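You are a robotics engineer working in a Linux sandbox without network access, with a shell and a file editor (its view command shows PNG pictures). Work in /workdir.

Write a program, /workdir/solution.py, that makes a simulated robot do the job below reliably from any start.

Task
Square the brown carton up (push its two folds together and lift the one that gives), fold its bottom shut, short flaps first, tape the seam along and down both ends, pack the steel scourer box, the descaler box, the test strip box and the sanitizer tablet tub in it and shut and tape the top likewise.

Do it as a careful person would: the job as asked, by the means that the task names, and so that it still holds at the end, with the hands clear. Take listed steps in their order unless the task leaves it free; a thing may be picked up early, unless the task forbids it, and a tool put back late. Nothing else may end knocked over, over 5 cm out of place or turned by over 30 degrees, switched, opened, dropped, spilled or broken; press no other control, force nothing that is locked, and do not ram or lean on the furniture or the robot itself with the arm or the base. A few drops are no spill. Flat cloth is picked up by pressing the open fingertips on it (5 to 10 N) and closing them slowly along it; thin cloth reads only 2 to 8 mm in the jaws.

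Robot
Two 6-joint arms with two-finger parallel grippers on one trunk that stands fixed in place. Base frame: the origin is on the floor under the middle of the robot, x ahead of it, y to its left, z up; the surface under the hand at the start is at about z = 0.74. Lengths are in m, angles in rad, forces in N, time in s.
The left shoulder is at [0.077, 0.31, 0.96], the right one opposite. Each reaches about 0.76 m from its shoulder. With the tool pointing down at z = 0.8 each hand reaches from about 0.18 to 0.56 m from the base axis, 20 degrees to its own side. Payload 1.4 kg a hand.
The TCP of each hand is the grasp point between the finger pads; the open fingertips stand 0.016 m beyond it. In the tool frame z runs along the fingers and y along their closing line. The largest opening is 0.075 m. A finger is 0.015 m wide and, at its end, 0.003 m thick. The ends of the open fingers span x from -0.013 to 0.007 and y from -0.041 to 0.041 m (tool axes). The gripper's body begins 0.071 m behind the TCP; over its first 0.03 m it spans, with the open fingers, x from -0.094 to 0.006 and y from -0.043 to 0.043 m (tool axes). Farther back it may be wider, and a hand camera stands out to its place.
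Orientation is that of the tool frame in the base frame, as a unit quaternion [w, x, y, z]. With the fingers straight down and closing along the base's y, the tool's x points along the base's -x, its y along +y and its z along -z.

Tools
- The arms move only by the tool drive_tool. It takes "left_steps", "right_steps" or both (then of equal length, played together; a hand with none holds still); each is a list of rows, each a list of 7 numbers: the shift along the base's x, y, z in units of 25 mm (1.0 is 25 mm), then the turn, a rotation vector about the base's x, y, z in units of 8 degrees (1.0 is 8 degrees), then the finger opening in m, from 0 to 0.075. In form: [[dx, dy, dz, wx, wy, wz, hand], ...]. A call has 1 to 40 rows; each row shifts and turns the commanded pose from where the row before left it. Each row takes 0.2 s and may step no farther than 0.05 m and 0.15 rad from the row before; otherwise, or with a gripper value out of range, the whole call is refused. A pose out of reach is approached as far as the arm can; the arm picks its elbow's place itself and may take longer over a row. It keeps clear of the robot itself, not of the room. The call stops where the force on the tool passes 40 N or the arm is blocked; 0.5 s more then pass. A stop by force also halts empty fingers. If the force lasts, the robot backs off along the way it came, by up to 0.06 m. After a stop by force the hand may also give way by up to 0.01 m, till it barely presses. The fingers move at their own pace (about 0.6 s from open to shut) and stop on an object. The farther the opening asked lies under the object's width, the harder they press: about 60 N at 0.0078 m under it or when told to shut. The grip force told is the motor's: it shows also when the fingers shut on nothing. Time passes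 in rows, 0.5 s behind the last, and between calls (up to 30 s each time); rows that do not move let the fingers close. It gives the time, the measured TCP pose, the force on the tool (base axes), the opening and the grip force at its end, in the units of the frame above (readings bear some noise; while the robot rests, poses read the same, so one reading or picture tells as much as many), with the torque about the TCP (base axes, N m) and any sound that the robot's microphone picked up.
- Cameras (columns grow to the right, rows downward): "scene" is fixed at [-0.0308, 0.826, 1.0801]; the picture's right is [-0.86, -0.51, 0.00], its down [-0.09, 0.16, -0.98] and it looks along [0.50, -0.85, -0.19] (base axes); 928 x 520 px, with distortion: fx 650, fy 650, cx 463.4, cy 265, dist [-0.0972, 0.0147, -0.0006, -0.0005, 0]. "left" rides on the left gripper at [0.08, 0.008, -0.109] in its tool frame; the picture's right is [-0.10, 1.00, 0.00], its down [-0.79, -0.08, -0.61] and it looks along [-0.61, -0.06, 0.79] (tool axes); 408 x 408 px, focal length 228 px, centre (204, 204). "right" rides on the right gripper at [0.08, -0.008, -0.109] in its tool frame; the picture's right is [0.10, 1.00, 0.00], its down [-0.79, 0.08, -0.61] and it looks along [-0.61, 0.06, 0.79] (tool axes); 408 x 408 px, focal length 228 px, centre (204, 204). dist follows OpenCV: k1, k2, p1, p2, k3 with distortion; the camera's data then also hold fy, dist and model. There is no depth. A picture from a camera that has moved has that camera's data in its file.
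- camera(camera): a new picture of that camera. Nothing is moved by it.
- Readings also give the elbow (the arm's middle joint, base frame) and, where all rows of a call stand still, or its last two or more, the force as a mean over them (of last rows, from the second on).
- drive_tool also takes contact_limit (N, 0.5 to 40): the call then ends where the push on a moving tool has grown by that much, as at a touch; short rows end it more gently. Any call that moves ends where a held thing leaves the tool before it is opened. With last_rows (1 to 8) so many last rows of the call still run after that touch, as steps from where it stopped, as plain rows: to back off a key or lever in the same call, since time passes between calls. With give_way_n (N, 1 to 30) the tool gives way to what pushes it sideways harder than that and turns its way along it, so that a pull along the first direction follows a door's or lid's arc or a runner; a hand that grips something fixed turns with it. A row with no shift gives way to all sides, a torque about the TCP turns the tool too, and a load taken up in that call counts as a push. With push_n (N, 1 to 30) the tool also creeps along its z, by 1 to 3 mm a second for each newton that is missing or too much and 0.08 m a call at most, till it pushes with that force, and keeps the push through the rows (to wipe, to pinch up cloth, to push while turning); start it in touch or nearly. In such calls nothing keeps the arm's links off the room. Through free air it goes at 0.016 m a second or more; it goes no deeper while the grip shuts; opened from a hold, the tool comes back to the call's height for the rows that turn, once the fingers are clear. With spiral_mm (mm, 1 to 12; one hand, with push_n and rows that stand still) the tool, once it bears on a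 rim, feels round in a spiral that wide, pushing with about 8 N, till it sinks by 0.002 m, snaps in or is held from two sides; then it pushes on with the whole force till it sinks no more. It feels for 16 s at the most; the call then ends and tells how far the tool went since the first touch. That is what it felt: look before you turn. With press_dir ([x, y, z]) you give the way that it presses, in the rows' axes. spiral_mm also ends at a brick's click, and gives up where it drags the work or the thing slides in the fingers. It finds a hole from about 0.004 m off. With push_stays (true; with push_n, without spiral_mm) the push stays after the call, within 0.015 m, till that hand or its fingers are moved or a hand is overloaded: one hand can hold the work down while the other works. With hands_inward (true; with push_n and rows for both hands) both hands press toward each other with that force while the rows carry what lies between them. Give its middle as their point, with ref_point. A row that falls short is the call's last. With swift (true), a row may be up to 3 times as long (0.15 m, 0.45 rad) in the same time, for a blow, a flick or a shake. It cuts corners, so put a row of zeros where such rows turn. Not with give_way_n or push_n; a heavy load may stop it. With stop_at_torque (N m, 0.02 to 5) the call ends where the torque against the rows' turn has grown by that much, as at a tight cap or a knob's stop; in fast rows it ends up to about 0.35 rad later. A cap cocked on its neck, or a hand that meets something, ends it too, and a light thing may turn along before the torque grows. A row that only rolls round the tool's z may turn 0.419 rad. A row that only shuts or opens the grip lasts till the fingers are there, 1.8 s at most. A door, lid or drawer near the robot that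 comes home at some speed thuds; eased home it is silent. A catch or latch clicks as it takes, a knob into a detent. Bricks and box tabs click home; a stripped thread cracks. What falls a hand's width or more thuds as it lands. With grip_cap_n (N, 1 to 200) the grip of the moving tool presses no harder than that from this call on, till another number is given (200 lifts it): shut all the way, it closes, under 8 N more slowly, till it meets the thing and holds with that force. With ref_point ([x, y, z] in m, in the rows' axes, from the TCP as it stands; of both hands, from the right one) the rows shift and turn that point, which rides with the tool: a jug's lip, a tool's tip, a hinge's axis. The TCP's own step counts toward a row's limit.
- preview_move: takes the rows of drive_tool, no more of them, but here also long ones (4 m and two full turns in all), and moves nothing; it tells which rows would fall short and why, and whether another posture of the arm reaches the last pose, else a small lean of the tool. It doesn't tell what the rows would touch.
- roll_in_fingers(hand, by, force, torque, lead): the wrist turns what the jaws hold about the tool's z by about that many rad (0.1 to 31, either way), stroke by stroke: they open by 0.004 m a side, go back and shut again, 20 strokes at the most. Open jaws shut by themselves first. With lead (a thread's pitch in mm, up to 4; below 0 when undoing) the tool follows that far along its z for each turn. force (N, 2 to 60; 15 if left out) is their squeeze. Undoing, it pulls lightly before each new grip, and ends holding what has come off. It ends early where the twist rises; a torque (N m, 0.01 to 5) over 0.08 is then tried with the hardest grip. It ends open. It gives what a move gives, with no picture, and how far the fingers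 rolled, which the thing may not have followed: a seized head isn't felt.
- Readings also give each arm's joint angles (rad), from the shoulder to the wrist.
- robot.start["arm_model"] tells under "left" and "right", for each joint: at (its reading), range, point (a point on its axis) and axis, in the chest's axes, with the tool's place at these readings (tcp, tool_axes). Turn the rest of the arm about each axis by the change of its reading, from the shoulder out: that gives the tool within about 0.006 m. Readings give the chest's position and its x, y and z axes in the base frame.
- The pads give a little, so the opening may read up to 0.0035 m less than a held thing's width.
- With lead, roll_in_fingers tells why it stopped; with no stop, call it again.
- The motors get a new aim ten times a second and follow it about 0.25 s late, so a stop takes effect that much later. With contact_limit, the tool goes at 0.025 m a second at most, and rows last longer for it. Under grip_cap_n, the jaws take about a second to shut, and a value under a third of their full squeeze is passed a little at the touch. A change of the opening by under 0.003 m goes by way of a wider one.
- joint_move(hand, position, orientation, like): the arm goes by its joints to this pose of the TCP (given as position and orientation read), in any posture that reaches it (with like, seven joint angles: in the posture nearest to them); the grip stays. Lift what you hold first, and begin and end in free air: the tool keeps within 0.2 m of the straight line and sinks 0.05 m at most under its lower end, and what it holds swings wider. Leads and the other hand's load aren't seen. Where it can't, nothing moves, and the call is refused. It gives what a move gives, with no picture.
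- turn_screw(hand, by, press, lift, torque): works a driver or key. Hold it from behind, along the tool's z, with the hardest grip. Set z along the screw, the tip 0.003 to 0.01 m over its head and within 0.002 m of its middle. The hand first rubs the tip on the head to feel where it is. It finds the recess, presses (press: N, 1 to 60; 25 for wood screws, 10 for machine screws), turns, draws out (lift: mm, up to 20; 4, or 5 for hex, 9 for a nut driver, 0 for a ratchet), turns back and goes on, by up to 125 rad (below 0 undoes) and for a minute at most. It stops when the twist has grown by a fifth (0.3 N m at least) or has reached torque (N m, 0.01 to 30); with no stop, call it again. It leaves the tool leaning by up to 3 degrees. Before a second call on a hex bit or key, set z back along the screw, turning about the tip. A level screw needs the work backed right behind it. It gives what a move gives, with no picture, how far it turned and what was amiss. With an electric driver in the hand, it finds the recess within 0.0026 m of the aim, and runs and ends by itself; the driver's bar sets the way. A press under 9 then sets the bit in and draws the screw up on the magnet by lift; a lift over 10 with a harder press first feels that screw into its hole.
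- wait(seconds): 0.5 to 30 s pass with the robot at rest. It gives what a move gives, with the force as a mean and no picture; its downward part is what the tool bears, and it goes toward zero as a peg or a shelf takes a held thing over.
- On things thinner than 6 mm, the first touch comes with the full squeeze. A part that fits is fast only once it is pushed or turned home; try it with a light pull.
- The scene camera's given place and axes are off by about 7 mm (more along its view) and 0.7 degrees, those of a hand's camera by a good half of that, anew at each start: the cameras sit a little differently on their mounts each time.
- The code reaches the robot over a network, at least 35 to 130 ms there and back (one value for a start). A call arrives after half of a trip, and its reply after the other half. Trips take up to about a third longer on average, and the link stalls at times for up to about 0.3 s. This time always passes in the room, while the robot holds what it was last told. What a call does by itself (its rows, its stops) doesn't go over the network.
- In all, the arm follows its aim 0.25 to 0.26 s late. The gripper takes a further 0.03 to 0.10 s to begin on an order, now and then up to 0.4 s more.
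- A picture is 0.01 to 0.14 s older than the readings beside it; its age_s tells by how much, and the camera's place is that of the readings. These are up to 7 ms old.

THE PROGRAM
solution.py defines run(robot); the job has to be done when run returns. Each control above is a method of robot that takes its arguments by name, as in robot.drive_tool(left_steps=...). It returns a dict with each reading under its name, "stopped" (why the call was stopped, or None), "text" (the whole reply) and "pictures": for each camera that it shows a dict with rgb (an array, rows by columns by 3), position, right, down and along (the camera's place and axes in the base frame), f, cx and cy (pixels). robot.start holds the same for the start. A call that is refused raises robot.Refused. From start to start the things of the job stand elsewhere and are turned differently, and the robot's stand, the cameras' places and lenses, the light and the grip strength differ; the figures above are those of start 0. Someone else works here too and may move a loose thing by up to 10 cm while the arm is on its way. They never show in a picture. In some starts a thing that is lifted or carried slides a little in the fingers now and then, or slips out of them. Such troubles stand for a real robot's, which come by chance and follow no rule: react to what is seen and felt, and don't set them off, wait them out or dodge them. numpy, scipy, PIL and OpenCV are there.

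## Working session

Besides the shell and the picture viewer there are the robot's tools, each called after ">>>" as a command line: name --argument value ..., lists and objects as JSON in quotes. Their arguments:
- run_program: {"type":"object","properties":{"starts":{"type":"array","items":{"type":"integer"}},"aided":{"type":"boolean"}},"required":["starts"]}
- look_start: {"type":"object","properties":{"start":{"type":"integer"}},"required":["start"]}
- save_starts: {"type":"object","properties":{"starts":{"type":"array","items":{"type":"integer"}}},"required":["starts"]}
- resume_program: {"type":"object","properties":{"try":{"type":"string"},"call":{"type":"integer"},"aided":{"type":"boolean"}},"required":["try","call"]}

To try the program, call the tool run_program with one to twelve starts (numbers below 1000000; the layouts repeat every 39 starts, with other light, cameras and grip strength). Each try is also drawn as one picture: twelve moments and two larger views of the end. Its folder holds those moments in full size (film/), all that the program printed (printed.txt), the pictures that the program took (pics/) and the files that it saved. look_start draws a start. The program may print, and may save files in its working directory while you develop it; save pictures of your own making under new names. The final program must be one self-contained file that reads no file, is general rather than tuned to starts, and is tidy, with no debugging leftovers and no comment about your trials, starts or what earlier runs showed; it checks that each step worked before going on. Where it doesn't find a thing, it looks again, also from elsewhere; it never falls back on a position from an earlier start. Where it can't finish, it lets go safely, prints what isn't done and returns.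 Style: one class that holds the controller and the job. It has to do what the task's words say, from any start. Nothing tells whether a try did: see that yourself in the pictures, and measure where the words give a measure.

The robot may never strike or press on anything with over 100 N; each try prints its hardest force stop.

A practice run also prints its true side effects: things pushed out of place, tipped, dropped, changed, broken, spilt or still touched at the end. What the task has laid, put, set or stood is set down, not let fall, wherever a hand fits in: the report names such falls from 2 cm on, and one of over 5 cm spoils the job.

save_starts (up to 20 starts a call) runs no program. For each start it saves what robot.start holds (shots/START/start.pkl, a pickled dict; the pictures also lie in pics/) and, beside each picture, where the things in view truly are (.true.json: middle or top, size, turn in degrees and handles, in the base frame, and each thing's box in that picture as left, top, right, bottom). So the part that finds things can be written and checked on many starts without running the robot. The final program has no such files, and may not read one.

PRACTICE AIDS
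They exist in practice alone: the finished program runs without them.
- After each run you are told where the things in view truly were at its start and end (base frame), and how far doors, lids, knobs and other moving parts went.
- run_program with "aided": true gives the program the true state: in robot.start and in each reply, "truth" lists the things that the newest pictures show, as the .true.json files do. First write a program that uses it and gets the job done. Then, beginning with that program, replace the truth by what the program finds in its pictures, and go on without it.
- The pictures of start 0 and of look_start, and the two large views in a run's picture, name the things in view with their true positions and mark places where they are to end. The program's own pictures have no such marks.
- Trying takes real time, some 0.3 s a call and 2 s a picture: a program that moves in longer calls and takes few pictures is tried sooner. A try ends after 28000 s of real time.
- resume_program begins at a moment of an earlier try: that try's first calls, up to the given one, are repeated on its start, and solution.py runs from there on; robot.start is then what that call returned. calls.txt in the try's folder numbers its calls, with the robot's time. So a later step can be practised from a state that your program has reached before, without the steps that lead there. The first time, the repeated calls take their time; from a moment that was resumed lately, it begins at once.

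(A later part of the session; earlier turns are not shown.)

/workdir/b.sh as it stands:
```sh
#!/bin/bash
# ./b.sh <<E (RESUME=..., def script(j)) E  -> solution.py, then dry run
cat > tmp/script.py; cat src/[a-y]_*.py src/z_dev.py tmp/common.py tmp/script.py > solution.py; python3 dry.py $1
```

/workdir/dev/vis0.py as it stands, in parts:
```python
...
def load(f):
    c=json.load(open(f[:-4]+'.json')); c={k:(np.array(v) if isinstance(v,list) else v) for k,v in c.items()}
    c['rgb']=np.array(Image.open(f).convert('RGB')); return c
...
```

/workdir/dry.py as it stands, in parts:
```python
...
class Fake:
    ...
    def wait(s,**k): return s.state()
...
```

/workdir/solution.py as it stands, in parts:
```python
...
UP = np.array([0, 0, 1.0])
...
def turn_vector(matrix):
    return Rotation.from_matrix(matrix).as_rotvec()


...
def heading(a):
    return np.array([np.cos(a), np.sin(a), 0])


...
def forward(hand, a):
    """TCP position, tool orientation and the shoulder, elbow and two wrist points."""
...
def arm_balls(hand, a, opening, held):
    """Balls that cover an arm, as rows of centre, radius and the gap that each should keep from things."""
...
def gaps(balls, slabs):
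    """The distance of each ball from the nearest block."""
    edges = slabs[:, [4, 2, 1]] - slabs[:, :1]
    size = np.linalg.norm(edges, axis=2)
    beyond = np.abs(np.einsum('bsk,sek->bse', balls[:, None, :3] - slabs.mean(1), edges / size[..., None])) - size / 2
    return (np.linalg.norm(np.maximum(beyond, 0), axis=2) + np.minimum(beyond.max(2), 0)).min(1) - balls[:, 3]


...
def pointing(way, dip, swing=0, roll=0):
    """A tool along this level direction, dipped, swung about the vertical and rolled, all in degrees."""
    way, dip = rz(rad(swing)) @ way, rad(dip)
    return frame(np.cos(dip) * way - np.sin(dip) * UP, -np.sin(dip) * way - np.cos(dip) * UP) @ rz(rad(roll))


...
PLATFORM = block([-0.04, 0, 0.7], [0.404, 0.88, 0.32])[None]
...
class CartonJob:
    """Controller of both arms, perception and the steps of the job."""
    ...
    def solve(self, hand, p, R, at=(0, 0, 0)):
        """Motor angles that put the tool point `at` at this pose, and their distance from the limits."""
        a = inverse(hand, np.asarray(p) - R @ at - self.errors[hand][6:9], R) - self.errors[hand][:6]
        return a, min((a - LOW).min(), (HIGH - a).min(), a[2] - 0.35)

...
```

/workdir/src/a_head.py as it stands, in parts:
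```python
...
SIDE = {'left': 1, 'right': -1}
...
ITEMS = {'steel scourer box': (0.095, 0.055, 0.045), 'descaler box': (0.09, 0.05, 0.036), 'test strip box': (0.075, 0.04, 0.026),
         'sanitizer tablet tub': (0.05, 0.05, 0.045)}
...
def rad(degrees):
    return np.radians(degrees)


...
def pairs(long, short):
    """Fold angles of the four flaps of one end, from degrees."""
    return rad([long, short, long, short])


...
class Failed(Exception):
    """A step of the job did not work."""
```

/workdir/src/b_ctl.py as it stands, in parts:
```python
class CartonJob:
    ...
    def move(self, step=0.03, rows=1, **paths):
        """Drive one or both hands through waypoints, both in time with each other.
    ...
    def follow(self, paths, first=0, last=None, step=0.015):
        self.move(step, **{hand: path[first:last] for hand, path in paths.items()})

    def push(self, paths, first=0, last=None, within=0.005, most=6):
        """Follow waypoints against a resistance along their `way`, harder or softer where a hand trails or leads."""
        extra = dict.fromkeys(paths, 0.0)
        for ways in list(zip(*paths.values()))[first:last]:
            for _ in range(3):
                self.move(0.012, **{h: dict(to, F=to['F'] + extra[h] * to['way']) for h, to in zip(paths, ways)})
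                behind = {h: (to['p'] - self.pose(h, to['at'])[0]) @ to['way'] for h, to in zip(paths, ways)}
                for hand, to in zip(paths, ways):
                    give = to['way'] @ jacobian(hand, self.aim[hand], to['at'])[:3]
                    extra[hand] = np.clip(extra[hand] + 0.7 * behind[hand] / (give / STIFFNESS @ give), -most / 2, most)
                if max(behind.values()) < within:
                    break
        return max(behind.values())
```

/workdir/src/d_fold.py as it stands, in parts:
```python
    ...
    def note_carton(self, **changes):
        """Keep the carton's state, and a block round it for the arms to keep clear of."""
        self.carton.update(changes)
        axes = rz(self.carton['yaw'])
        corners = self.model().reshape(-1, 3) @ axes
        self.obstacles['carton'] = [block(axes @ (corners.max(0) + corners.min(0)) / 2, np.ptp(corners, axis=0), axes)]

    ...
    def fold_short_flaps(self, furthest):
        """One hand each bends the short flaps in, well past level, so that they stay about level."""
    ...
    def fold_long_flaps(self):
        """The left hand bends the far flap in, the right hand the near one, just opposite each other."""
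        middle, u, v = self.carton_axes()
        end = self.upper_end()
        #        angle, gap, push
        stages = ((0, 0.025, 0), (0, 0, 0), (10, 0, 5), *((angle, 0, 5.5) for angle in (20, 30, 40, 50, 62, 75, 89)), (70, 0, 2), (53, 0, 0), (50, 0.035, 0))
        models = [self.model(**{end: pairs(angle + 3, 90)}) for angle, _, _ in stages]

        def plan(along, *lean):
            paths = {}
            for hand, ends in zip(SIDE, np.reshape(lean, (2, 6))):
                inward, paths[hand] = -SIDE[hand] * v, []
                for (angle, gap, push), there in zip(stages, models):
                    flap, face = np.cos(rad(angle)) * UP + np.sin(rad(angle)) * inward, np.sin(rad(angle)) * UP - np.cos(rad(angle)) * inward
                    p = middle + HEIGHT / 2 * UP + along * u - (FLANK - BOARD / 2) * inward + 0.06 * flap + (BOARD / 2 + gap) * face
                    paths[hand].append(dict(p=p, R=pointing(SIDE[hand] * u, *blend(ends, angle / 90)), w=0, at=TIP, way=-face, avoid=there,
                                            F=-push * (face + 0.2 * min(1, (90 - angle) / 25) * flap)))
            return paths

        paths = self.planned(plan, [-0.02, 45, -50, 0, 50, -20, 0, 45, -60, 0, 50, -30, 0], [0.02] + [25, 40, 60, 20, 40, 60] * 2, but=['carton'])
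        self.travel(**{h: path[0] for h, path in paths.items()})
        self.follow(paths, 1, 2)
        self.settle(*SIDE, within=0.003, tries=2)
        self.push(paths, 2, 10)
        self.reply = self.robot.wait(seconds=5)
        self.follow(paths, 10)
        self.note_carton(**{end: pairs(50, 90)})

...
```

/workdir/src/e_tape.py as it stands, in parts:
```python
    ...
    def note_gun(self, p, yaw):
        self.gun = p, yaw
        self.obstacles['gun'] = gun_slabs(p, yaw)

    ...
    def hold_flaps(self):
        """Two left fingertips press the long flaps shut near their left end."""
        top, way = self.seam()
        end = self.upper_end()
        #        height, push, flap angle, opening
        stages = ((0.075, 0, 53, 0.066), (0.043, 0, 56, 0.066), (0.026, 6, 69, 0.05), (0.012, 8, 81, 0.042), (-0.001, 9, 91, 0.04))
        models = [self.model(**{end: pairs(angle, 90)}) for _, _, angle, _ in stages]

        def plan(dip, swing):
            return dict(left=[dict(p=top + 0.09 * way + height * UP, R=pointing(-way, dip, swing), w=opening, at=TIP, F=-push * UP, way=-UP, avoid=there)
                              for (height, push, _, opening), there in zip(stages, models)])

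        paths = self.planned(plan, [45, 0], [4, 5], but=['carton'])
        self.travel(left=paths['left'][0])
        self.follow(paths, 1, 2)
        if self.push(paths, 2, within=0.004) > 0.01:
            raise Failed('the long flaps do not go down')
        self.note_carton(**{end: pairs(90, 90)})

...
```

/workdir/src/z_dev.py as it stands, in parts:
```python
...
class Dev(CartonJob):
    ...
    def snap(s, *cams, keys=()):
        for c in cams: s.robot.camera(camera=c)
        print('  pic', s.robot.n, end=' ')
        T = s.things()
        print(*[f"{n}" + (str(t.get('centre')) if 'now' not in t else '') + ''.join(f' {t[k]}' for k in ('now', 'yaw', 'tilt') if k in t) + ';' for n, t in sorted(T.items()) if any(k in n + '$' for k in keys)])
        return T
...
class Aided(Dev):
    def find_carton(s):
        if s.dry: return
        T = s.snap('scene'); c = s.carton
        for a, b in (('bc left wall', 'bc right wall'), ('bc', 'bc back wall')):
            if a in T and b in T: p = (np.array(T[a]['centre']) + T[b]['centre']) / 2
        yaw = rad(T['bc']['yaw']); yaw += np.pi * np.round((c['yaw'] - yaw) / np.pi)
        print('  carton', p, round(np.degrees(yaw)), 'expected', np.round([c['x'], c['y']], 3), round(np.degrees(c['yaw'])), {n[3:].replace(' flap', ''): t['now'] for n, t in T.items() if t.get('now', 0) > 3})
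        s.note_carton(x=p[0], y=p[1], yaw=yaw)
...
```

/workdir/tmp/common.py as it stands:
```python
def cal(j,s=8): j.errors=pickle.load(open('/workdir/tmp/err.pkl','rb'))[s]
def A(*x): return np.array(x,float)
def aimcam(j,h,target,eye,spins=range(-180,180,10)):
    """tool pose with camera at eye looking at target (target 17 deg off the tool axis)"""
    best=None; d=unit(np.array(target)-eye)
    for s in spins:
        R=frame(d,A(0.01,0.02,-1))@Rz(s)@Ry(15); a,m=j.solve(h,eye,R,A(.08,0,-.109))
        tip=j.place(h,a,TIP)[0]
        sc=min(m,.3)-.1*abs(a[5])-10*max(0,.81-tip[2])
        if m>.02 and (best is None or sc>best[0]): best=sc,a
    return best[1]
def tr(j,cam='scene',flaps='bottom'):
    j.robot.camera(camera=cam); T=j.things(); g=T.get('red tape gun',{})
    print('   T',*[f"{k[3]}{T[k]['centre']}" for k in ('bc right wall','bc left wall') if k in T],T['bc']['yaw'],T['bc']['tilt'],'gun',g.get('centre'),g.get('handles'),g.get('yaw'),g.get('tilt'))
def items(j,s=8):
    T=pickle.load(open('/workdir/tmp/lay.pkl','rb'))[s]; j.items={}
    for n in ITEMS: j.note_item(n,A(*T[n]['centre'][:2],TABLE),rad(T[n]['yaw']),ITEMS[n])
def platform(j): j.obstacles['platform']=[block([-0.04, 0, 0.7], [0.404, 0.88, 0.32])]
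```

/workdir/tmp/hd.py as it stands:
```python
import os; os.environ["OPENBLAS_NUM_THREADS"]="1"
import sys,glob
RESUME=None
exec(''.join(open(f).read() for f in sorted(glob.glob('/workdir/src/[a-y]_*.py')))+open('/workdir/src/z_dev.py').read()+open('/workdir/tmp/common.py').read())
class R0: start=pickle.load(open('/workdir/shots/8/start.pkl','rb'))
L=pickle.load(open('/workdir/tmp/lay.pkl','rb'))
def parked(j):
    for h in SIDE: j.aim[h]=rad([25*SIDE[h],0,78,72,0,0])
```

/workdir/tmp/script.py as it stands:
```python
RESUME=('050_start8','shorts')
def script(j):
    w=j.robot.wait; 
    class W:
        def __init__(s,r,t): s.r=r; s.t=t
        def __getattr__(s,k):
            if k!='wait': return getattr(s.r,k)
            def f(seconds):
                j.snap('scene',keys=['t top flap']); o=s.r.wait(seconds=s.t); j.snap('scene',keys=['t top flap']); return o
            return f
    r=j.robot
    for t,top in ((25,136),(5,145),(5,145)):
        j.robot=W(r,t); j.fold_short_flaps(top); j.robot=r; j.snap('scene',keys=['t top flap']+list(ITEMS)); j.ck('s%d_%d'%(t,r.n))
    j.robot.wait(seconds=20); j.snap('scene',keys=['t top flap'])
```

>>> resume_program --try "050_start8" --call 275 --aided true

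```text
start 8: the program ran to its end; ended at 743 s after 23 calls; force stops 0; side effects: none; picture: runs/051_start8/film.png
truly, at the start (base frame, m): brown carton middle [0.39, -0.165, 0.742], turned -90.0 degrees; steel scourer box middle [0.263, 0.018, 0.762], turned 106.0 degrees; brown carton inside top [0.34, -0.165, 0.828], turned -90.0 degrees; descaler box middle [0.454, 0.034, 0.758], turned -130.0 degrees; test strip box middle [0.321, 0.119, 0.753], turned -21.0 degrees; sanitizer tablet tub middle [0.557, 0.027, 0.762], turned -147.0 degrees; brown carton front bottom flap middle [0.291, -0.165, 0.742], turned to 0.0 degrees (shut 90.0, open 0.0); brown carton left bottom flap middle [0.295, -0.13, 0.749], turned to 0.0 degrees (shut 90.0, open 0.0); brown carton back bottom flap middle [0.291, -0.335, 0.752], turned to 0.0 degrees (shut 90.0, open 0.0); brown carton left wall middle [0.39, -0.13, 0.749], turned to 2.0 degrees (shut 90.0, open 0.0); brown carton back wall middle [0.39, -0.335, 0.752], turned to 178.0 degrees (shut 90.0, open 0.0); brown carton front top flap middle [0.489, -0.165, 0.742], turned to 0.0 degrees (shut 90.0, open 0.0); brown carton left top flap middle [0.485, -0.13, 0.749], turned to 0.0 degrees (shut 90.0, open 0.0); brown carton back top flap middle [0.489, -0.335, 0.752], turned to 0.0 degrees (shut 90.0, open 0.0); blue tea towel middle [0.382, 0.302, 0.764], its own corners [[0.32, 0.398, 0.742], [0.338, 0.267, 0.741], [0.362, 0.2, 0.742], [0.518, 0.381, 0.742]], 27% lying open; red tape gun middle [0.399, -0.54, 0.769], turned 0.0 degrees
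truly, at the end (base frame, m): brown carton middle [0.294, -0.216, 0.797], turned 99.0 degrees; steel scourer box middle [0.426, -0.235, 0.77], turned 78.0 degrees; brown carton inside top [0.379, -0.203, 0.748], turned 99.0 degrees; descaler box middle [0.331, -0.169, 0.765], turned -74.0 degrees; test strip box middle [0.349, -0.258, 0.76], turned 98.0 degrees; sanitizer tablet tub middle [0.396, -0.144, 0.77], turned -73.0 degrees; brown carton right top flap middle [0.369, -0.121, 0.857], turned to 79.2 degrees (shut 90.0, open 0.0); brown carton left top flap middle [0.389, -0.278, 0.857], turned to 79.2 degrees (shut 90.0, open 0.0); brown carton front top flap middle [0.293, -0.216, 0.896], turned to -0.6 degrees (shut 90.0, open 0.0); brown carton back top flap middle [0.465, -0.183, 0.896], turned to -1.4 degrees (shut 90.0, open 0.0); brown carton right wall middle [0.361, -0.079, 0.797], turned to 87.7 degrees (shut 90.0, open 0.0); brown carton left wall middle [0.398, -0.32, 0.797], turned to 87.7 degrees (shut 90.0, open 0.0); brown carton back wall middle [0.464, -0.183, 0.797], turned to 92.3 degrees (shut 90.0, open 0.0); brown carton right bottom flap middle [0.369, -0.122, 0.745], turned to 89.7 degrees (shut 90.0, open 0.0); brown carton left bottom flap middle [0.389, -0.278, 0.745], turned to 89.7 degrees (shut 90.0, open 0.0); brown carton back bottom flap middle [0.422, -0.19, 0.742], turned to 90.0 degrees (shut 90.0, open 0.0)
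truly, parts that move: brown carton front bottom flap turns from 90 (shut) to 0 (open) degrees: 0 at the start, 0 to 90.3 on the way, 90 at the end; brown carton left bottom flap turns from 90 (shut) to 0 (open) degrees: 0 at the start, 0 to 93.8 on the way, 89.7 at the end; brown carton back bottom flap turns from 90 (shut) to 0 (open) degrees: 0 at the start, 0 to 90.2 on the way, 90 at the end; brown carton left wall turns from 90 (shut) to 0 (open) degrees: 2 at the start, 2 to 87.7 on the way, 87.7 at the end; brown carton back wall turns from 90 (shut) to 0 (open) degrees: 178 at the start, 92.2 to 178 on the way, 92.3 at the end; brown carton front top flap turns from 90 (shut) to 0 (open) degrees: 0 at the start, -0.6 to 0.6 on the way, -0.6 at the end; brown carton left top flap turns from 90 (shut) to 0 (open) degrees: 0 at the start, 0 to 130.6 on the way, 79.2 at the end; brown carton back top flap turns from 90 (shut) to 0 (open) degrees: 0 at the start, -2.7 to 0.3 on the way, -1.4 at the end
  plan fold_short_flaps 33.6 -0.0288 -0.601 69.8 -0.158 -3.18 38.5 -18.6 7.04 71.8 -9.39 -12.6 | 0.02 1.7s 
  pic 278 bc front top flap -0.6; bc left top flap 130.4; bc right top flap 130.4;
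  pic 280 bc front top flap -0.6; bc left top flap 130.5; bc right top flap 130.5;
  pic 282 bc front top flap -0.6; bc left top flap 79.2; bc right top flap 79.2; descaler box[0.331, -0.169, 0.765] -74.0 0; steel scourer box[0.426, -0.235, 0.77] 78.0 0; test strip box[0.349, -0.258, 0.76] 98.0 0;
CK s25_282 282
  plan fold_short_flaps 34 0.451 -1.71 72 2.17 -8.23 38.9 -18.3 6.98 73.9 -9.16 -8.83 | 0.02 3.5s 
  pic 285 bc front top flap -0.6; bc left top flap 130.6; bc right top flap 130.5;
  pic 287 bc front top flap -0.6; bc left top flap 130.6; bc right top flap 130.5;
  pic 289 bc front top flap -0.6; bc left top flap 79.2; bc right top flap 79.2; descaler box[0.331, -0.169, 0.765] -74.0 0; steel scourer box[0.426, -0.235, 0.77] 78.0 0; test strip box[0.349, -0.258, 0.76] 98.0 0;
CK s5_289 289
  plan fold_short_flaps 34 0.451 -1.71 72 2.17 -8.23 38.9 -18.3 6.98 73.9 -9.16 -8.83 | 0.02 3.0s 
  pic 292 bc front top flap -0.6; bc left top flap 130.6; bc right top flap 130.5;
  pic 294 bc front top flap -0.6; bc left top flap 130.6; bc right top flap 130.5;
  pic 296 bc front top flap -0.6; bc left top flap 79.2; bc right top flap 79.2; descaler box[0.331, -0.169, 0.765] -74.0 0; steel scourer box[0.426, -0.235, 0.77] 78.0 0; test strip box[0.349, -0.258, 0.76] 98.0 0;
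CK s5_296 296
  pic 298 bc front top flap -0.6; bc left top flap 79.2; bc right top flap 79.2;
```

```bash
cd /workdir
python3 - <<'E'
s=open('src/b_ctl.py').read()
s=s.replace("""                if max(behind.values()) < within:
                    break
        return max(behind.values())""","""                if max(behind.values()) < within:
                    break
            if max(behind.values()) > 3 * within:
                return False
        return True""")
s=s.replace("""harder or softer where a hand trails or leads.\"\"\"""","""harder or softer where a hand trails or leads.

        Tells whether the hands got through.
        \"\"\"""")
open('src/b_ctl.py','w').write(s)
s=open('src/e_tape.py').read()
s=s.replace("if self.push(paths, 2, within=0.004) > 0.01:","if not self.push(paths, 2, within=0.004):")
open('src/e_tape.py','w').write(s)
s=open('src/d_fold.py').read()
s=s.replace("""        self.push(paths, 2, 10)
""","""        if not self.push(paths, 2, 10):
            self.follow(paths, 1, 2)
            self.follow(paths, 0, 1)
            raise Failed('the long flaps catch on the short ones')
""")
open('src/d_fold.py','w').write(s)
E
./b.sh <<'E' | tail -1
RESUME=('031_start8','up')
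def script(j):
    platform(j); items(j); j.note_gun(A(.378,-.575,.769),rad(40)); j.carton={}; j.held={h:np.zeros((0,4)) for h in SIDE}
    j.obstacles={k:v for k,v in j.obstacles.items() if k in ('table','platform','gun',*ITEMS)}
    j.note_carton(x=.396,y=-.236,yaw=rad(-73),roll=-np.pi,corner=np.pi/2,bottom=pairs(0,0),top=pairs(0,0))
    for top in (134,139,144,149,158):
        j.fold_short_flaps(top); j.find_carton()
        try: j.fold_long_flaps(); j.find_carton(); break
        except Failed as e: print(e); j.find_carton()
E
```

```text
dry ok 14 calls 29 s {'left': (np.float64(0.2), 66, array([-55.,  59.,  32.,  65.,  -3.,   1.])), 'right': (np.float64(0.15), 68, array([-16.,  11.,  74.,  79.,  33., -73.]))}
```

>>> resume_program --try "031_start8" --call 65 --aided true

```text
start 8: the program ran to its end; ended at 247 s after 43 calls; force stops 0; side effects: none; picture: runs/052_start8/film.png
truly, at the start (base frame, m): brown carton middle [0.39, -0.165, 0.742], turned -90.0 degrees; steel scourer box middle [0.263, 0.018, 0.762], turned 106.0 degrees; brown carton inside top [0.34, -0.165, 0.828], turned -90.0 degrees; descaler box middle [0.454, 0.034, 0.758], turned -130.0 degrees; test strip box middle [0.321, 0.119, 0.753], turned -21.0 degrees; sanitizer tablet tub middle [0.557, 0.027, 0.762], turned -147.0 degrees; brown carton front bottom flap middle [0.291, -0.165, 0.742], turned to 0.0 degrees (shut 90.0, open 0.0); brown carton left bottom flap middle [0.295, -0.13, 0.749], turned to 0.0 degrees (shut 90.0, open 0.0); brown carton back bottom flap middle [0.291, -0.335, 0.752], turned to 0.0 degrees (shut 90.0, open 0.0); brown carton left wall middle [0.39, -0.13, 0.749], turned to 2.0 degrees (shut 90.0, open 0.0);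 brown carton back wall middle [0.39, -0.335, 0.752], turned to 178.0 degrees (shut 90.0, open 0.0); brown carton front top flap middle [0.489, -0.165, 0.742], turned to 0.0 degrees (shut 90.0, open 0.0); brown carton left top flap middle [0.485, -0.13, 0.749], turned to 0.0 degrees (shut 90.0, open 0.0); brown carton back top flap middle [0.489, -0.335, 0.752], turned to 0.0 degrees (shut 90.0, open 0.0); blue tea towel middle [0.382, 0.302, 0.764], its own corners [[0.32, 0.398, 0.742], [0.338, 0.267, 0.741], [0.362, 0.2, 0.742], [0.518, 0.381, 0.742]], 27% lying open; red tape gun middle [0.399, -0.54, 0.769], turned 0.0 degrees
truly, at the end (base frame, m): brown carton middle [0.312, -0.264, 0.881], turned -74.0 degrees; steel scourer box middle [0.263, 0.018, 0.762], turned 106.0 degrees; brown carton inside top [0.396, -0.241, 0.931], turned -74.0 degrees; descaler box middle [0.454, 0.034, 0.758], turned -130.0 degrees; test strip box middle [0.321, 0.119, 0.753], turned -21.0 degrees; sanitizer tablet tub middle [0.557, 0.027, 0.762], turned -147.0 degrees; brown carton front bottom flap middle [0.344, -0.255, 0.964], turned to 50.9 degrees (shut 90.0, open 0.0); brown carton back bottom flap middle [0.447, -0.227, 0.963], turned to 52.4 degrees (shut 90.0, open 0.0); brown carton left bottom flap middle [0.375, -0.165, 0.934], turned to 88.7 degrees (shut 90.0, open 0.0); brown carton back wall middle [0.48, -0.218, 0.881], turned to 90.2 degrees (shut 90.0, open 0.0); brown carton left wall middle [0.363, -0.124, 0.881], turned to 89.8 degrees (shut 90.0, open 0.0); brown carton right bottom flap middle [0.417, -0.317, 0.935], turned to 87.6 degrees (shut 90.0, open 0.0); brown carton front top flap middle [0.312, -0.264, 0.783], turned to 0.2 degrees (shut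 90.0, open 0.0); brown carton back top flap middle [0.479, -0.218, 0.783], turned to 0.9 degrees (shut 90.0, open 0.0); brown carton left top flap middle [0.363, -0.124, 0.787], turned to -0.0 degrees (shut 90.0, open 0.0); carton leaflet middle [0.769, -0.245, 0.873], turned -90.0 degrees
truly, parts that move: brown carton front bottom flap turns from 90 (shut) to 0 (open) degrees: 0 at the start, -1.5 to 88.7 on the way, 50.9 at the end; brown carton left bottom flap turns from 90 (shut) to 0 (open) degrees: 0 at the start, 0 to 146.9 on the way, 88.7 at the end; brown carton back bottom flap turns from 90 (shut) to 0 (open) degrees: 0 at the start, -1.5 to 90.3 on the way, 52.4 at the end; brown carton left wall turns from 90 (shut) to 0 (open) degrees: 2 at the start, 2 to 135 on the way, 89.8 at the end; brown carton back wall turns from 90 (shut) to 0 (open) degrees: 178 at the start, 45 to 178 on the way, 90.2 at the end; brown carton front top flap turns from 90 (shut) to 0 (open) degrees: 0 at the start, -1 to 1.1 on the way, 0.2 at the end; brown carton left top flap turns from 90 (shut) to 0 (open) degrees: 0 at the start, 0 to 0 on the way, -0 at the end; brown carton back top flap turns from 90 (shut) to 0 (open) degrees: 0 at the start, 0 to 3.1 on the way, 0.9 at the end
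  plan fold_short_flaps 35.6 0.275 -7.97 64.8 9.22 -7.19 30.8 -53 -2.54 73.4 -50 -8.12 | 0.07 3.2s 
  pic 70 
  carton [ 0.3995 -0.238   0.881 ] -72 expected [ 0.396 -0.236] -73 {'left bottom': 83.3, 'right bottom': 77.6, 'left wall': 87.7, 'back wall': 92.3}
  plan fold_long_flaps -0.0298 12.6 -32.7 16.5 43.1 -26.2 47.8 44.9 -60 0.264 43.5 -32.6 27.3 | 0.05 4.6s 
the long flaps catch on the short ones
  pic 84 
  carton [ 0.3975 -0.241   0.881 ] -73 expected [ 0.399 -0.238] -72 {'back wall': 90.4, 'left bottom': 83.0, 'right bottom': 77.5, 'left wall': 89.6}
  plan fold_short_flaps 35 0.178 0.996 65.3 17.9 -13.2 29.7 -55.3 2.89 74.8 -48.8 -9.85 | 0.07 1.6s 
  pic 89 
  carton [ 0.3975 -0.241   0.881 ] -73 expected [ 0.397 -0.241] -73 {'left bottom': 88.8, 'right bottom': 83.1, 'left wall': 89.5, 'back wall': 90.5}
  plan fold_long_flaps -0.0544 18.2 -31.5 21.1 36.1 -25.9 1.35 45.9 -60.2 3.61 43.7 -31 -10.1 | 0.21 8.6s 
  pic 108 
  carton [ 0.396 -0.241  0.881] -74 expected [ 0.397 -0.241] -73 {'front bottom': 50.9, 'back bottom': 52.4, 'left bottom': 88.7, 'back wall': 90.2, 'left wall': 89.8, 'right bottom': 87.6}
```

```bash
cd /workdir
./b.sh <<'E' | tail -1
RESUME=('051_start8','s5_296')
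def script(j):
    j.find_carton()
    def push(paths,first,last):
        j.follow(paths,2,3)
        for F in (6,6,6,9,9,9,9):
            j.move(**{h:dict(p[2],F=F*p[2]['way']) for h,p in paths.items()}); j.robot.wait(seconds=6)
            T=j.snap('scene',keys=['top flap'])
            if T['bc front top flap']['now']>20 and not j.dry: break
        return False
    j.push=push
    try: j.fold_long_flaps()
    except Failed as e: print(e)
E
```

```text
dry ok 12 calls 16 s {'left': (np.float64(0.2), 314, array([-32.,  71.,  31.,  39., -77.,  66.])), 'right': (np.float64(0.45), 314, array([ 22., -45., 149.,  32.,  11., -11.]))}
```

>>> resume_program --try "051_start8" --call 296 --aided true

```text
start 8: the program ran to its end; ended at 814 s after 31 calls; force stops 0; side effects: none; picture: runs/053_start8/film.png
truly, at the start (base frame, m): brown carton middle [0.39, -0.165, 0.742], turned -90.0 degrees; steel scourer box middle [0.263, 0.018, 0.762], turned 106.0 degrees; brown carton inside top [0.34, -0.165, 0.828], turned -90.0 degrees; descaler box middle [0.454, 0.034, 0.758], turned -130.0 degrees; test strip box middle [0.321, 0.119, 0.753], turned -21.0 degrees; sanitizer tablet tub middle [0.557, 0.027, 0.762], turned -147.0 degrees; brown carton front bottom flap middle [0.291, -0.165, 0.742], turned to 0.0 degrees (shut 90.0, open 0.0); brown carton left bottom flap middle [0.295, -0.13, 0.749], turned to 0.0 degrees (shut 90.0, open 0.0); brown carton back bottom flap middle [0.291, -0.335, 0.752], turned to 0.0 degrees (shut 90.0, open 0.0); brown carton left wall middle [0.39, -0.13, 0.749], turned to 2.0 degrees (shut 90.0, open 0.0); brown carton back wall middle [0.39, -0.335, 0.752], turned to 178.0 degrees (shut 90.0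, open 0.0); brown carton front top flap middle [0.489, -0.165, 0.742], turned to 0.0 degrees (shut 90.0, open 0.0); brown carton left top flap middle [0.485, -0.13, 0.749], turned to 0.0 degrees (shut 90.0, open 0.0); brown carton back top flap middle [0.489, -0.335, 0.752], turned to 0.0 degrees (shut 90.0, open 0.0); blue tea towel middle [0.382, 0.302, 0.764], its own corners [[0.32, 0.398, 0.742], [0.338, 0.267, 0.741], [0.362, 0.2, 0.742], [0.518, 0.381, 0.742]], 27% lying open; red tape gun middle [0.399, -0.54, 0.769], turned 0.0 degrees
truly, at the end (base frame, m): brown carton middle [0.292, -0.213, 0.797], turned 99.0 degrees; steel scourer box middle [0.426, -0.236, 0.77], turned 77.0 degrees; brown carton inside top [0.378, -0.2, 0.748], turned 99.0 degrees; descaler box middle [0.327, -0.168, 0.765], turned -76.0 degrees; test strip box middle [0.35, -0.256, 0.76], turned 96.0 degrees; brown carton front top flap middle [0.293, -0.213, 0.896], turned to 1.5 degrees (shut 90.0, open 0.0); brown carton back top flap middle [0.459, -0.187, 0.896], turned to 5.7 degrees (shut 90.0, open 0.0); brown carton back wall middle [0.463, -0.186, 0.798], turned to 90.3 degrees (shut 90.0, open 0.0); brown carton right top flap middle [0.365, -0.121, 0.857], turned to 79.1 degrees (shut 90.0, open 0.0); brown carton left top flap middle [0.389, -0.278, 0.857], turned to 79.1 degrees (shut 90.0, open 0.0); brown carton right wall middle [0.359, -0.079, 0.798], turned to 89.7 degrees (shut 90.0, open 0.0); brown carton back bottom flap middle [0.421, -0.192, 0.742], turned to 89.9 degrees (shut 90.0, open 0.0); brown carton front bottom flap middle [0.334, -0.206, 0.742], turned to 89.9 degrees (shut 90.0, open 0.0); brown carton left wall middle [0.396, -0.32, 0.798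], turned to 89.7 degrees (shut 90.0, open 0.0); brown carton left bottom flap middle [0.389, -0.277, 0.746], turned to 89.7 degrees (shut 90.0, open 0.0); carton leaflet middle [0.769, -0.245, 0.873], turned -90.0 degrees
truly, parts that move: brown carton front bottom flap turns from 90 (shut) to 0 (open) degrees: 0 at the start, 0 to 90.2 on the way, 89.9 at the end; brown carton left bottom flap turns from 90 (shut) to 0 (open) degrees: 0 at the start, 0 to 89.9 on the way, 89.7 at the end; brown carton back bottom flap turns from 90 (shut) to 0 (open) degrees: 0 at the start, 0 to 90.1 on the way, 89.9 at the end; brown carton left wall turns from 90 (shut) to 0 (open) degrees: 2 at the start, 2 to 89.7 on the way, 89.7 at the end; brown carton back wall turns from 90 (shut) to 0 (open) degrees: 178 at the start, 90.3 to 178 on the way, 90.3 at the end; brown carton front top flap turns from 90 (shut) to 0 (open) degrees: 0 at the start, -0.6 to 14.6 on the way, 1.5 at the end; brown carton left top flap turns from 90 (shut) to 0 (open) degrees: 0 at the start, 0 to 130.6 on the way, 79.1 at the end; brown carton back top flap turns from 90 (shut) to 0 (open) degrees: 0 at the start, -1.5 to 16.6 on the way, 5.7 at the end
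  pic 297 
  carton [ 0.379  -0.1995  0.797 ] -81 expected [ 0.379 -0.2  ] -81 {'right top': 79.2, 'left top': 79.2, 'right wall': 87.7, 'left wall': 87.7, 'back wall': 92.3, 'right bottom': 89.7, 'left bottom': 89.7, 'back bottom': 90.0}
  plan fold_long_flaps -0.0271 9.54 -32.5 15.1 42 -27.6 -3.41 47.3 -57.8 2.17 42.9 -33.4 -18.3 | 0.07 22.5s 
  pic 305 bc back top flap 6.9; bc front top flap 6.8; bc left top flap 79.5; bc right top flap 79.6;
  pic 308 bc back top flap 7.9; bc front top flap 7.8; bc left top flap 79.8; bc right top flap 80.0;
  pic 311 bc back top flap 8.9; bc front top flap 8.6; bc left top flap 80.1; bc right top flap 80.4;
  pic 314 bc back top flap 13.7; bc front top flap 13.5; bc left top flap 81.0; bc right top flap 81.1;
  pic 317 bc back top flap 14.6; bc front top flap 14.0; bc left top flap 81.2; bc right top flap 81.5;
  pic 320 bc back top flap 15.5; bc front top flap 14.4; bc left top flap 81.3; bc right top flap 81.8;
  pic 323 bc back top flap 16.6; bc front top flap 14.6; bc left top flap 81.3; bc right top flap 82.2;
  >> 325  right hand out of reach, approached as far as the arm can: row 2 (row 2: the arm would meet the robot's body; short by 0.003 m and 0.0 rad)
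a move was stopped (out of reach)
```

```bash
cd /workdir; python3 - <<'E'
exec(open('tmp/hd.py').read())
j=CartonJob(R0)
for a in (rad([22,-45,149,32,11,-11]),):
    b=arm_balls('right',a,0,j.held['right']); print(forward('right',a)[0]); g=gaps(b,PLATFORM); print(g.argmin(),g.min(),b[g.argmin()])
    d=np.hypot(*(b[:38,:2]-[.06,-.3]).T)-b[:38,3]; print(d.argmin(),d.min(),b[d.argmin()])
    p,R,(sh,el,pi,wr)=forward('right',a); U=np.linspace(sh,el,20); d=cdist(b[:38,:3],U).min(1)-b[:38,3]; print(d.argmin(),d.min())
E
cat > tmp/script.py <<'E'
RESUME=None
def script(j):
    r=np.random.default_rng(1); out=[]; rb=j.robot.r
    def row(h,a,b,w): return [*((b[0]-a[0])/.025).tolist(),*(turn_vector(b[1]@a[1].T)/rad(8)).tolist(),w]
    k=0
    while k<200:
        az=r.uniform(-.9,1.1); R=pointing(heading(az),r.uniform(20,90),r.uniform(-40,40),r.uniform(-70,70)); z=r.uniform(.8,1.02); w=r.choice([0,.075]); b=A(.06,-.3,z)
        P=[j.command['right'],(b+.34*heading(az)+.03*UP,R)]+[(b+d*heading(az),R) for d in np.arange(.34,.12,-.006)]
        P=[p for i,p in enumerate(P) if i<4 or j.solve('right',*p)[1]>.02]
        if not all(j.solve('right',*p)[1]>.02 for p in P[:4]): continue
        k+=1; t=rb.preview_move(right_steps=[row('right',a,b,w) for a,b in zip(P,P[1:])])['text']; out.append((P,w,t))
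    pickle.dump(out,open('probe.pkl','wb'))
E
cat src/[a-y]_*.py src/z_dev.py tmp/common.py tmp/script.py > solution.py
```

```text
[ 0.2556 -0.1957  0.9438]
37 0.08593922969456609 [ 0.1395 -0.2848  0.9669  0.021   0.015 ]
37 0.05988775609461572 [ 0.1395 -0.2848  0.9669  0.021   0.015 ]
37 0.04078204454943715
```

>>> run_program --starts '[8]' --aided true

```text
start 8: the program ran to its end; ended at 13 s after 200 calls; force stops 0; side effects: none; picture: runs/054_start8/film.png
truly, at the start (base frame, m): brown carton middle [0.39, -0.165, 0.742], turned -90.0 degrees; steel scourer box middle [0.263, 0.018, 0.762], turned 106.0 degrees; brown carton inside top [0.34, -0.165, 0.828], turned -90.0 degrees; descaler box middle [0.454, 0.034, 0.758], turned -130.0 degrees; test strip box middle [0.321, 0.119, 0.753], turned -21.0 degrees; sanitizer tablet tub middle [0.557, 0.027, 0.762], turned -147.0 degrees; brown carton front bottom flap middle [0.291, -0.165, 0.742], turned to 0.0 degrees (shut 90.0, open 0.0); brown carton left bottom flap middle [0.295, -0.13, 0.749], turned to 0.0 degrees (shut 90.0, open 0.0); brown carton back bottom flap middle [0.291, -0.335, 0.752], turned to 0.0 degrees (shut 90.0, open 0.0); brown carton left wall middle [0.39, -0.13, 0.749], turned to 2.0 degrees (shut 90.0, open 0.0); brown carton back wall middle [0.39, -0.335, 0.752], turned to 178.0 degrees (shut 90.0, open 0.0); brown carton front top flap middle [0.489, -0.165, 0.742], turned to 0.0 degrees (shut 90.0, open 0.0); brown carton left top flap middle [0.485, -0.13, 0.749], turned to 0.0 degrees (shut 90.0, open 0.0); brown carton back top flap middle [0.489, -0.335, 0.752], turned to 0.0 degrees (shut 90.0, open 0.0); blue tea towel middle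 [0.382, 0.302, 0.764], its own corners [[0.32, 0.398, 0.742], [0.338, 0.267, 0.741], [0.362, 0.2, 0.742], [0.518, 0.381, 0.742]], 27% lying open; red tape gun middle [0.399, -0.54, 0.769], turned 0.0 degrees
truly, at the end (base frame, m): brown carton middle [0.39, -0.165, 0.742], turned -90.0 degrees; steel scourer box middle [0.263, 0.018, 0.762], turned 106.0 degrees; brown carton inside top [0.34, -0.165, 0.828], turned -90.0 degrees; descaler box middle [0.454, 0.034, 0.758], turned -130.0 degrees; test strip box middle [0.321, 0.119, 0.753], turned -21.0 degrees; sanitizer tablet tub middle [0.557, 0.027, 0.762], turned -147.0 degrees; brown carton front bottom flap middle [0.291, -0.165, 0.742], turned to 0.0 degrees (shut 90.0, open 0.0); brown carton left bottom flap middle [0.295, -0.13, 0.749], turned to 0.0 degrees (shut 90.0, open 0.0); brown carton back bottom flap middle [0.291, -0.335, 0.752], turned to 0.0 degrees (shut 90.0, open 0.0); brown carton left wall middle [0.39, -0.13, 0.749], turned to 2.0 degrees (shut 90.0, open 0.0); brown carton back wall middle [0.39, -0.335, 0.752], turned to 178.0 degrees (shut 90.0, open 0.0); brown carton front top flap middle [0.489, -0.165, 0.742], turned to 0.0 degrees (shut 90.0, open 0.0); brown carton left top flap middle [0.485, -0.13, 0.749], turned to 0.0 degrees (shut 90.0, open 0.0); brown carton back top flap middle [0.489, -0.335, 0.752], turned to 0.0 degrees (shut 90.0, open 0.0); blue tea towel middle [0.382, 0.302, 0.764], its own corners [[0.32, 0.398, 0.742], [0.338, 0.267, 0.741], [0.362, 0.2, 0.742], [0.518, 0.381, 0.742]], 27% lying open; red tape gun middle [0.399, -0.54, 0.769], turned 0.0 degrees
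truly, parts that move: brown carton front bottom flap turns from 90 (shut) to 0 (open) degrees: 0 at the start, 0 to 0 on the way, 0 at the end; brown carton left bottom flap turns from 90 (shut) to 0 (open) degrees: 0 at the start, 0 to 0 on the way, 0 at the end; brown carton back bottom flap turns from 90 (shut) to 0 (open) degrees: 0 at the start, 0 to 0 on the way, 0 at the end; brown carton left wall turns from 90 (shut) to 0 (open) degrees: 2 at the start, 2 to 2 on the way, 2 at the end; brown carton back wall turns from 90 (shut) to 0 (open) degrees: 178 at the start, 178 to 178 on the way, 178 at the end; brown carton front top flap turns from 90 (shut) to 0 (open) degrees: 0 at the start, 0 to 0 on the way, 0 at the end; brown carton left top flap turns from 90 (shut) to 0 (open) degrees: 0 at the start, 0 to 0 on the way, 0 at the end; brown carton back top flap turns from 90 (shut) to 0 (open) degrees: 0 at the start, 0 to 0 on the way, 0 at the end
```

```bash
cd /workdir; python3 - <<'E'
exec(open('tmp/hd.py').read())
import re,collections
D=pickle.load(open('runs/054_start8/probe.pkl','rb')); j=CartonJob(R0); C=collections.Counter(); O=[]
for P,w,t in D:
    m=re.search(r"\(row (\d+): ([^;]*); short by ([\d.]+)",t)
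    if not m: C['free']+=1; continue
    C[m[2]]+=1; k=int(m[1])
    if 'body' in m[2] and k>3:
        a=j.solve('right',*P[k])[0]; b=arm_balls('right',a,w,j.held['right'])[:38]; g=gaps(b,PLATFORM)
        d=np.hypot(*(b[:,:2]-[.06,-.3]).T)-b[:,3]; p,R,(sh,el,pi,wr)=forward('right',a); e=cdist(b[:,:3],np.linspace(sh,el,20)).min(1)-b[:,3]
        O.append((g.min(),g.argmin(),d.min(),d.argmin(),b[d.argmin(),2],e.min(),e.argmin()))
print(C); O=np.array(O); A_=O[O[:,0]>.012]; print(len(O),len(A_),np.percentile(O[O[:,0]<=.012,0],[0,25,50,75,100]))
for o in A_[np.argsort(A_[:,4])][::max(1,len(A_)//30)]: print('plat %3d b%d | axis %3d b%d z %.3f | upper %3d b%d'%(o[0]*1e3,o[1],o[2]*1e3,o[3],o[4],o[5]*1e3,o[6]))
E
```

```text
Counter({"the arm would meet the robot's body": 126, 'free': 47, 'the arm would meet the other arm': 25, 'joint 3 at its end (1 is at the shoulder)': 2})
125 81 [-0.096  -0.0086 -0.002   0.0029  0.0116]
plat  23 b30 | axis 125 b27 z 0.885 | upper 107 b33
plat  14 b37 | axis  33 b37 z 0.896 | upper  57 b37
plat  22 b37 | axis  45 b37 z 0.903 | upper  53 b37
plat  19 b30 | axis  40 b37 z 0.914 | upper  46 b37
plat  34 b37 | axis  42 b37 z 0.915 | upper  42 b37
plat  25 b28 | axis  63 b37 z 0.927 | upper  55 b37
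plat  47 b37 | axis  50 b37 z 0.929 | upper  39 b37
plat  33 b12 | axis  45 b37 z 0.935 | upper  32 b37
plat  12 b1 | axis  48 b37 z 0.944 | upper  45 b37
plat  63 b37 | axis  52 b37 z 0.944 | upper  39 b37
plat  67 b37 | axis  53 b37 z 0.949 | upper  35 b37
plat  20 b13 | axis  52 b37 z 0.958 | upper  32 b37
plat  84 b37 | axis  65 b37 z 0.965 | upper  48 b37
plat  62 b12 | axis  53 b37 z 0.968 | upper  34 b37
plat  99 b12 | axis  46 b37 z 0.984 | upper  32 b37
plat  87 b0 | axis  54 b37 z 0.990 | upper  43 b37
plat  28 b11 | axis 125 b37 z 0.995 | upper 112 b37
plat  31 b2 | axis 118 b33 z 1.003 | upper 104 b33
plat  69 b0 | axis  27 b37 z 1.009 | upper  32 b37
plat  22 b11 | axis  41 b37 z 1.013 | upper  39 b37
plat  29 b4 | axis  91 b33 z 1.019 | upper  87 b33
plat  27 b2 | axis  45 b33 z 1.026 | upper  54 b33
plat  16 b37 | axis  24 b33 z 1.031 | upper  44 b32
plat  29 b2 | axis  16 b33 z 1.031 | upper  38 b32
plat  45 b15 | axis  11 b33 z 1.033 | upper  43 b32
plat  18 b2 | axis  46 b33 z 1.037 | upper  53 b30
plat  84 b11 | axis   5 b37 z 1.039 | upper  30 b37
plat  26 b37 | axis  17 b33 z 1.044 | upper  32 b35
plat  26 b12 | axis  30 b33 z 1.048 | upper  38 b28
plat  23 b13 | axis  41 b33 z 1.050 | upper  51 b35
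plat  60 b37 | axis  -9 b33 z 1.062 | upper  43 b28
plat  46 b12 | axis  23 b33 z 1.064 | upper  49 b35
plat  26 b0 | axis  42 b33 z 1.083 | upper  45 b7
plat  25 b0 | axis  43 b33 z 1.085 | upper  47 b8
plat  74 b0 | axis  19 b33 z 1.097 | upper  55 b30
plat  61 b11 | axis  14 b33 z 1.102 | upper  46 b19
plat  92 b0 | axis  17 b33 z 1.113 | upper  62 b30
plat  65 b11 | axis  49 b33 z 1.114 | upper  61 b28
plat  95 b11 | axis  29 b33 z 1.122 | upper  67 b28
plat  93 b0 | axis  29 b33 z 1.127 | upper  66 b30
plat 120 b0 | axis  10 b33 z 1.148 | upper  34 b37
```

```bash
cd /workdir; python3 - <<'E'
exec(open('tmp/hd.py').read())
import re,collections
D=pickle.load(open('runs/054_start8/probe.pkl','rb')); j=CartonJob(R0)
S=[];F=[]
for P,w,t in D:
    m=re.search(r"\(row (\d+): ([^;]*); short by ([\d.]+)",t)
    k=int(m[1]) if m else len(P)
    if k>4:
        for kk,Z in ((k,S),(k-1,F)):
            if kk<len(P) and (Z is F or 'body' in m[2]):
                a=j.solve('right',*P[kk])[0]; b=arm_balls('right',a,w,j.held['right'])[:38]; p,R,(sh,el,pi,wr)=forward('right',a)
                Z.append((b,(cdist(b[:,:3],np.linspace(sh,el,20)).min(1)-b[:,3]).min(),(cdist(b[:,:3],np.linspace([.06,-.3,.86],[.06,-.3,.96],10)).min(1)-b[:,3]).min()))
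for b,u,d in S:
    g=gaps(b,PLATFORM); k=g.argmin()
    if g[k]>.012 and u>.055 and d>.06: print('%d b%d'%(g[k]*1e3,k),b[k,:4],'%d %d'%(u*1e3,d*1e3))
print('free: least gaps', np.sort([gaps(b,PLATFORM).min() for b,u,d in F])[:60:4], np.sort([u for b,u,d in F])[:30:3], np.sort([d for b,u,d in F])[:30:3])
E
```

```text
92 b0 [ 0.1698 -0.1911  0.9571  0.005 ] 62 76
26 b28 [ 0.1798 -0.4077  0.9016  0.019 ] 66 72
74 b0 [ 0.1575 -0.1729  0.9394  0.005 ] 55 72
65 b11 [ 0.1767 -0.2331  0.9292  0.005 ] 61 77
14 b37 [ 0.0891 -0.1993  0.8953  0.021 ] 88 83
28 b11 [ 0.1947 -0.4352  0.8659  0.005 ] 112 129
25 b37 [ 0.0874 -0.2232  0.9064  0.021 ] 60 60
15 b37 [ 0.1075 -0.2313  0.8966  0.021 ] 70 62
14 b37 [ 0.15   -0.3782  0.8956  0.021 ] 58 75
84 b0 [ 0.1772 -0.3795  0.9483  0.005 ] 68 82
25 b28 [ 0.1924 -0.3666  0.8927  0.019 ] 55 63
93 b0 [ 0.1997 -0.3117  0.9512  0.005 ] 66 80
25 b37 [ 0.1655 -0.2439  0.9068  0.021 ] 56 73
68 b0 [ 0.1998 -0.3416  0.9226  0.005 ] 61 78
23 b30 [ 0.1967 -0.3521  0.8837  0.019 ] 107 125
27 b28 [ 0.1822 -0.3538  0.9019  0.019 ] 85 100
29 b4 [ 0.1925 -0.1593  0.8909  0.014 ] 87 105
29 b14 [ 0.1874 -0.3822  0.8889  0.009 ] 80 100
95 b11 [ 0.1892 -0.3722  0.9563  0.005 ] 67 81
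31 b2 [ 0.2026 -0.1205  0.8708  0.011 ] 104 124
free: least gaps [-0.018  -0.0086 -0.0045 -0.0017 -0.001   0.0012  0.002   0.0032  0.0048  0.0072  0.0094  0.0112  0.0143  0.0154  0.0185] [0.0304 0.0312 0.0329 0.0346 0.0367 0.0374 0.0386 0.0406 0.0411 0.0416] [0.0308 0.0408 0.0443 0.0453 0.0471 0.0516 0.0528 0.0545 0.056  0.057 ]
```

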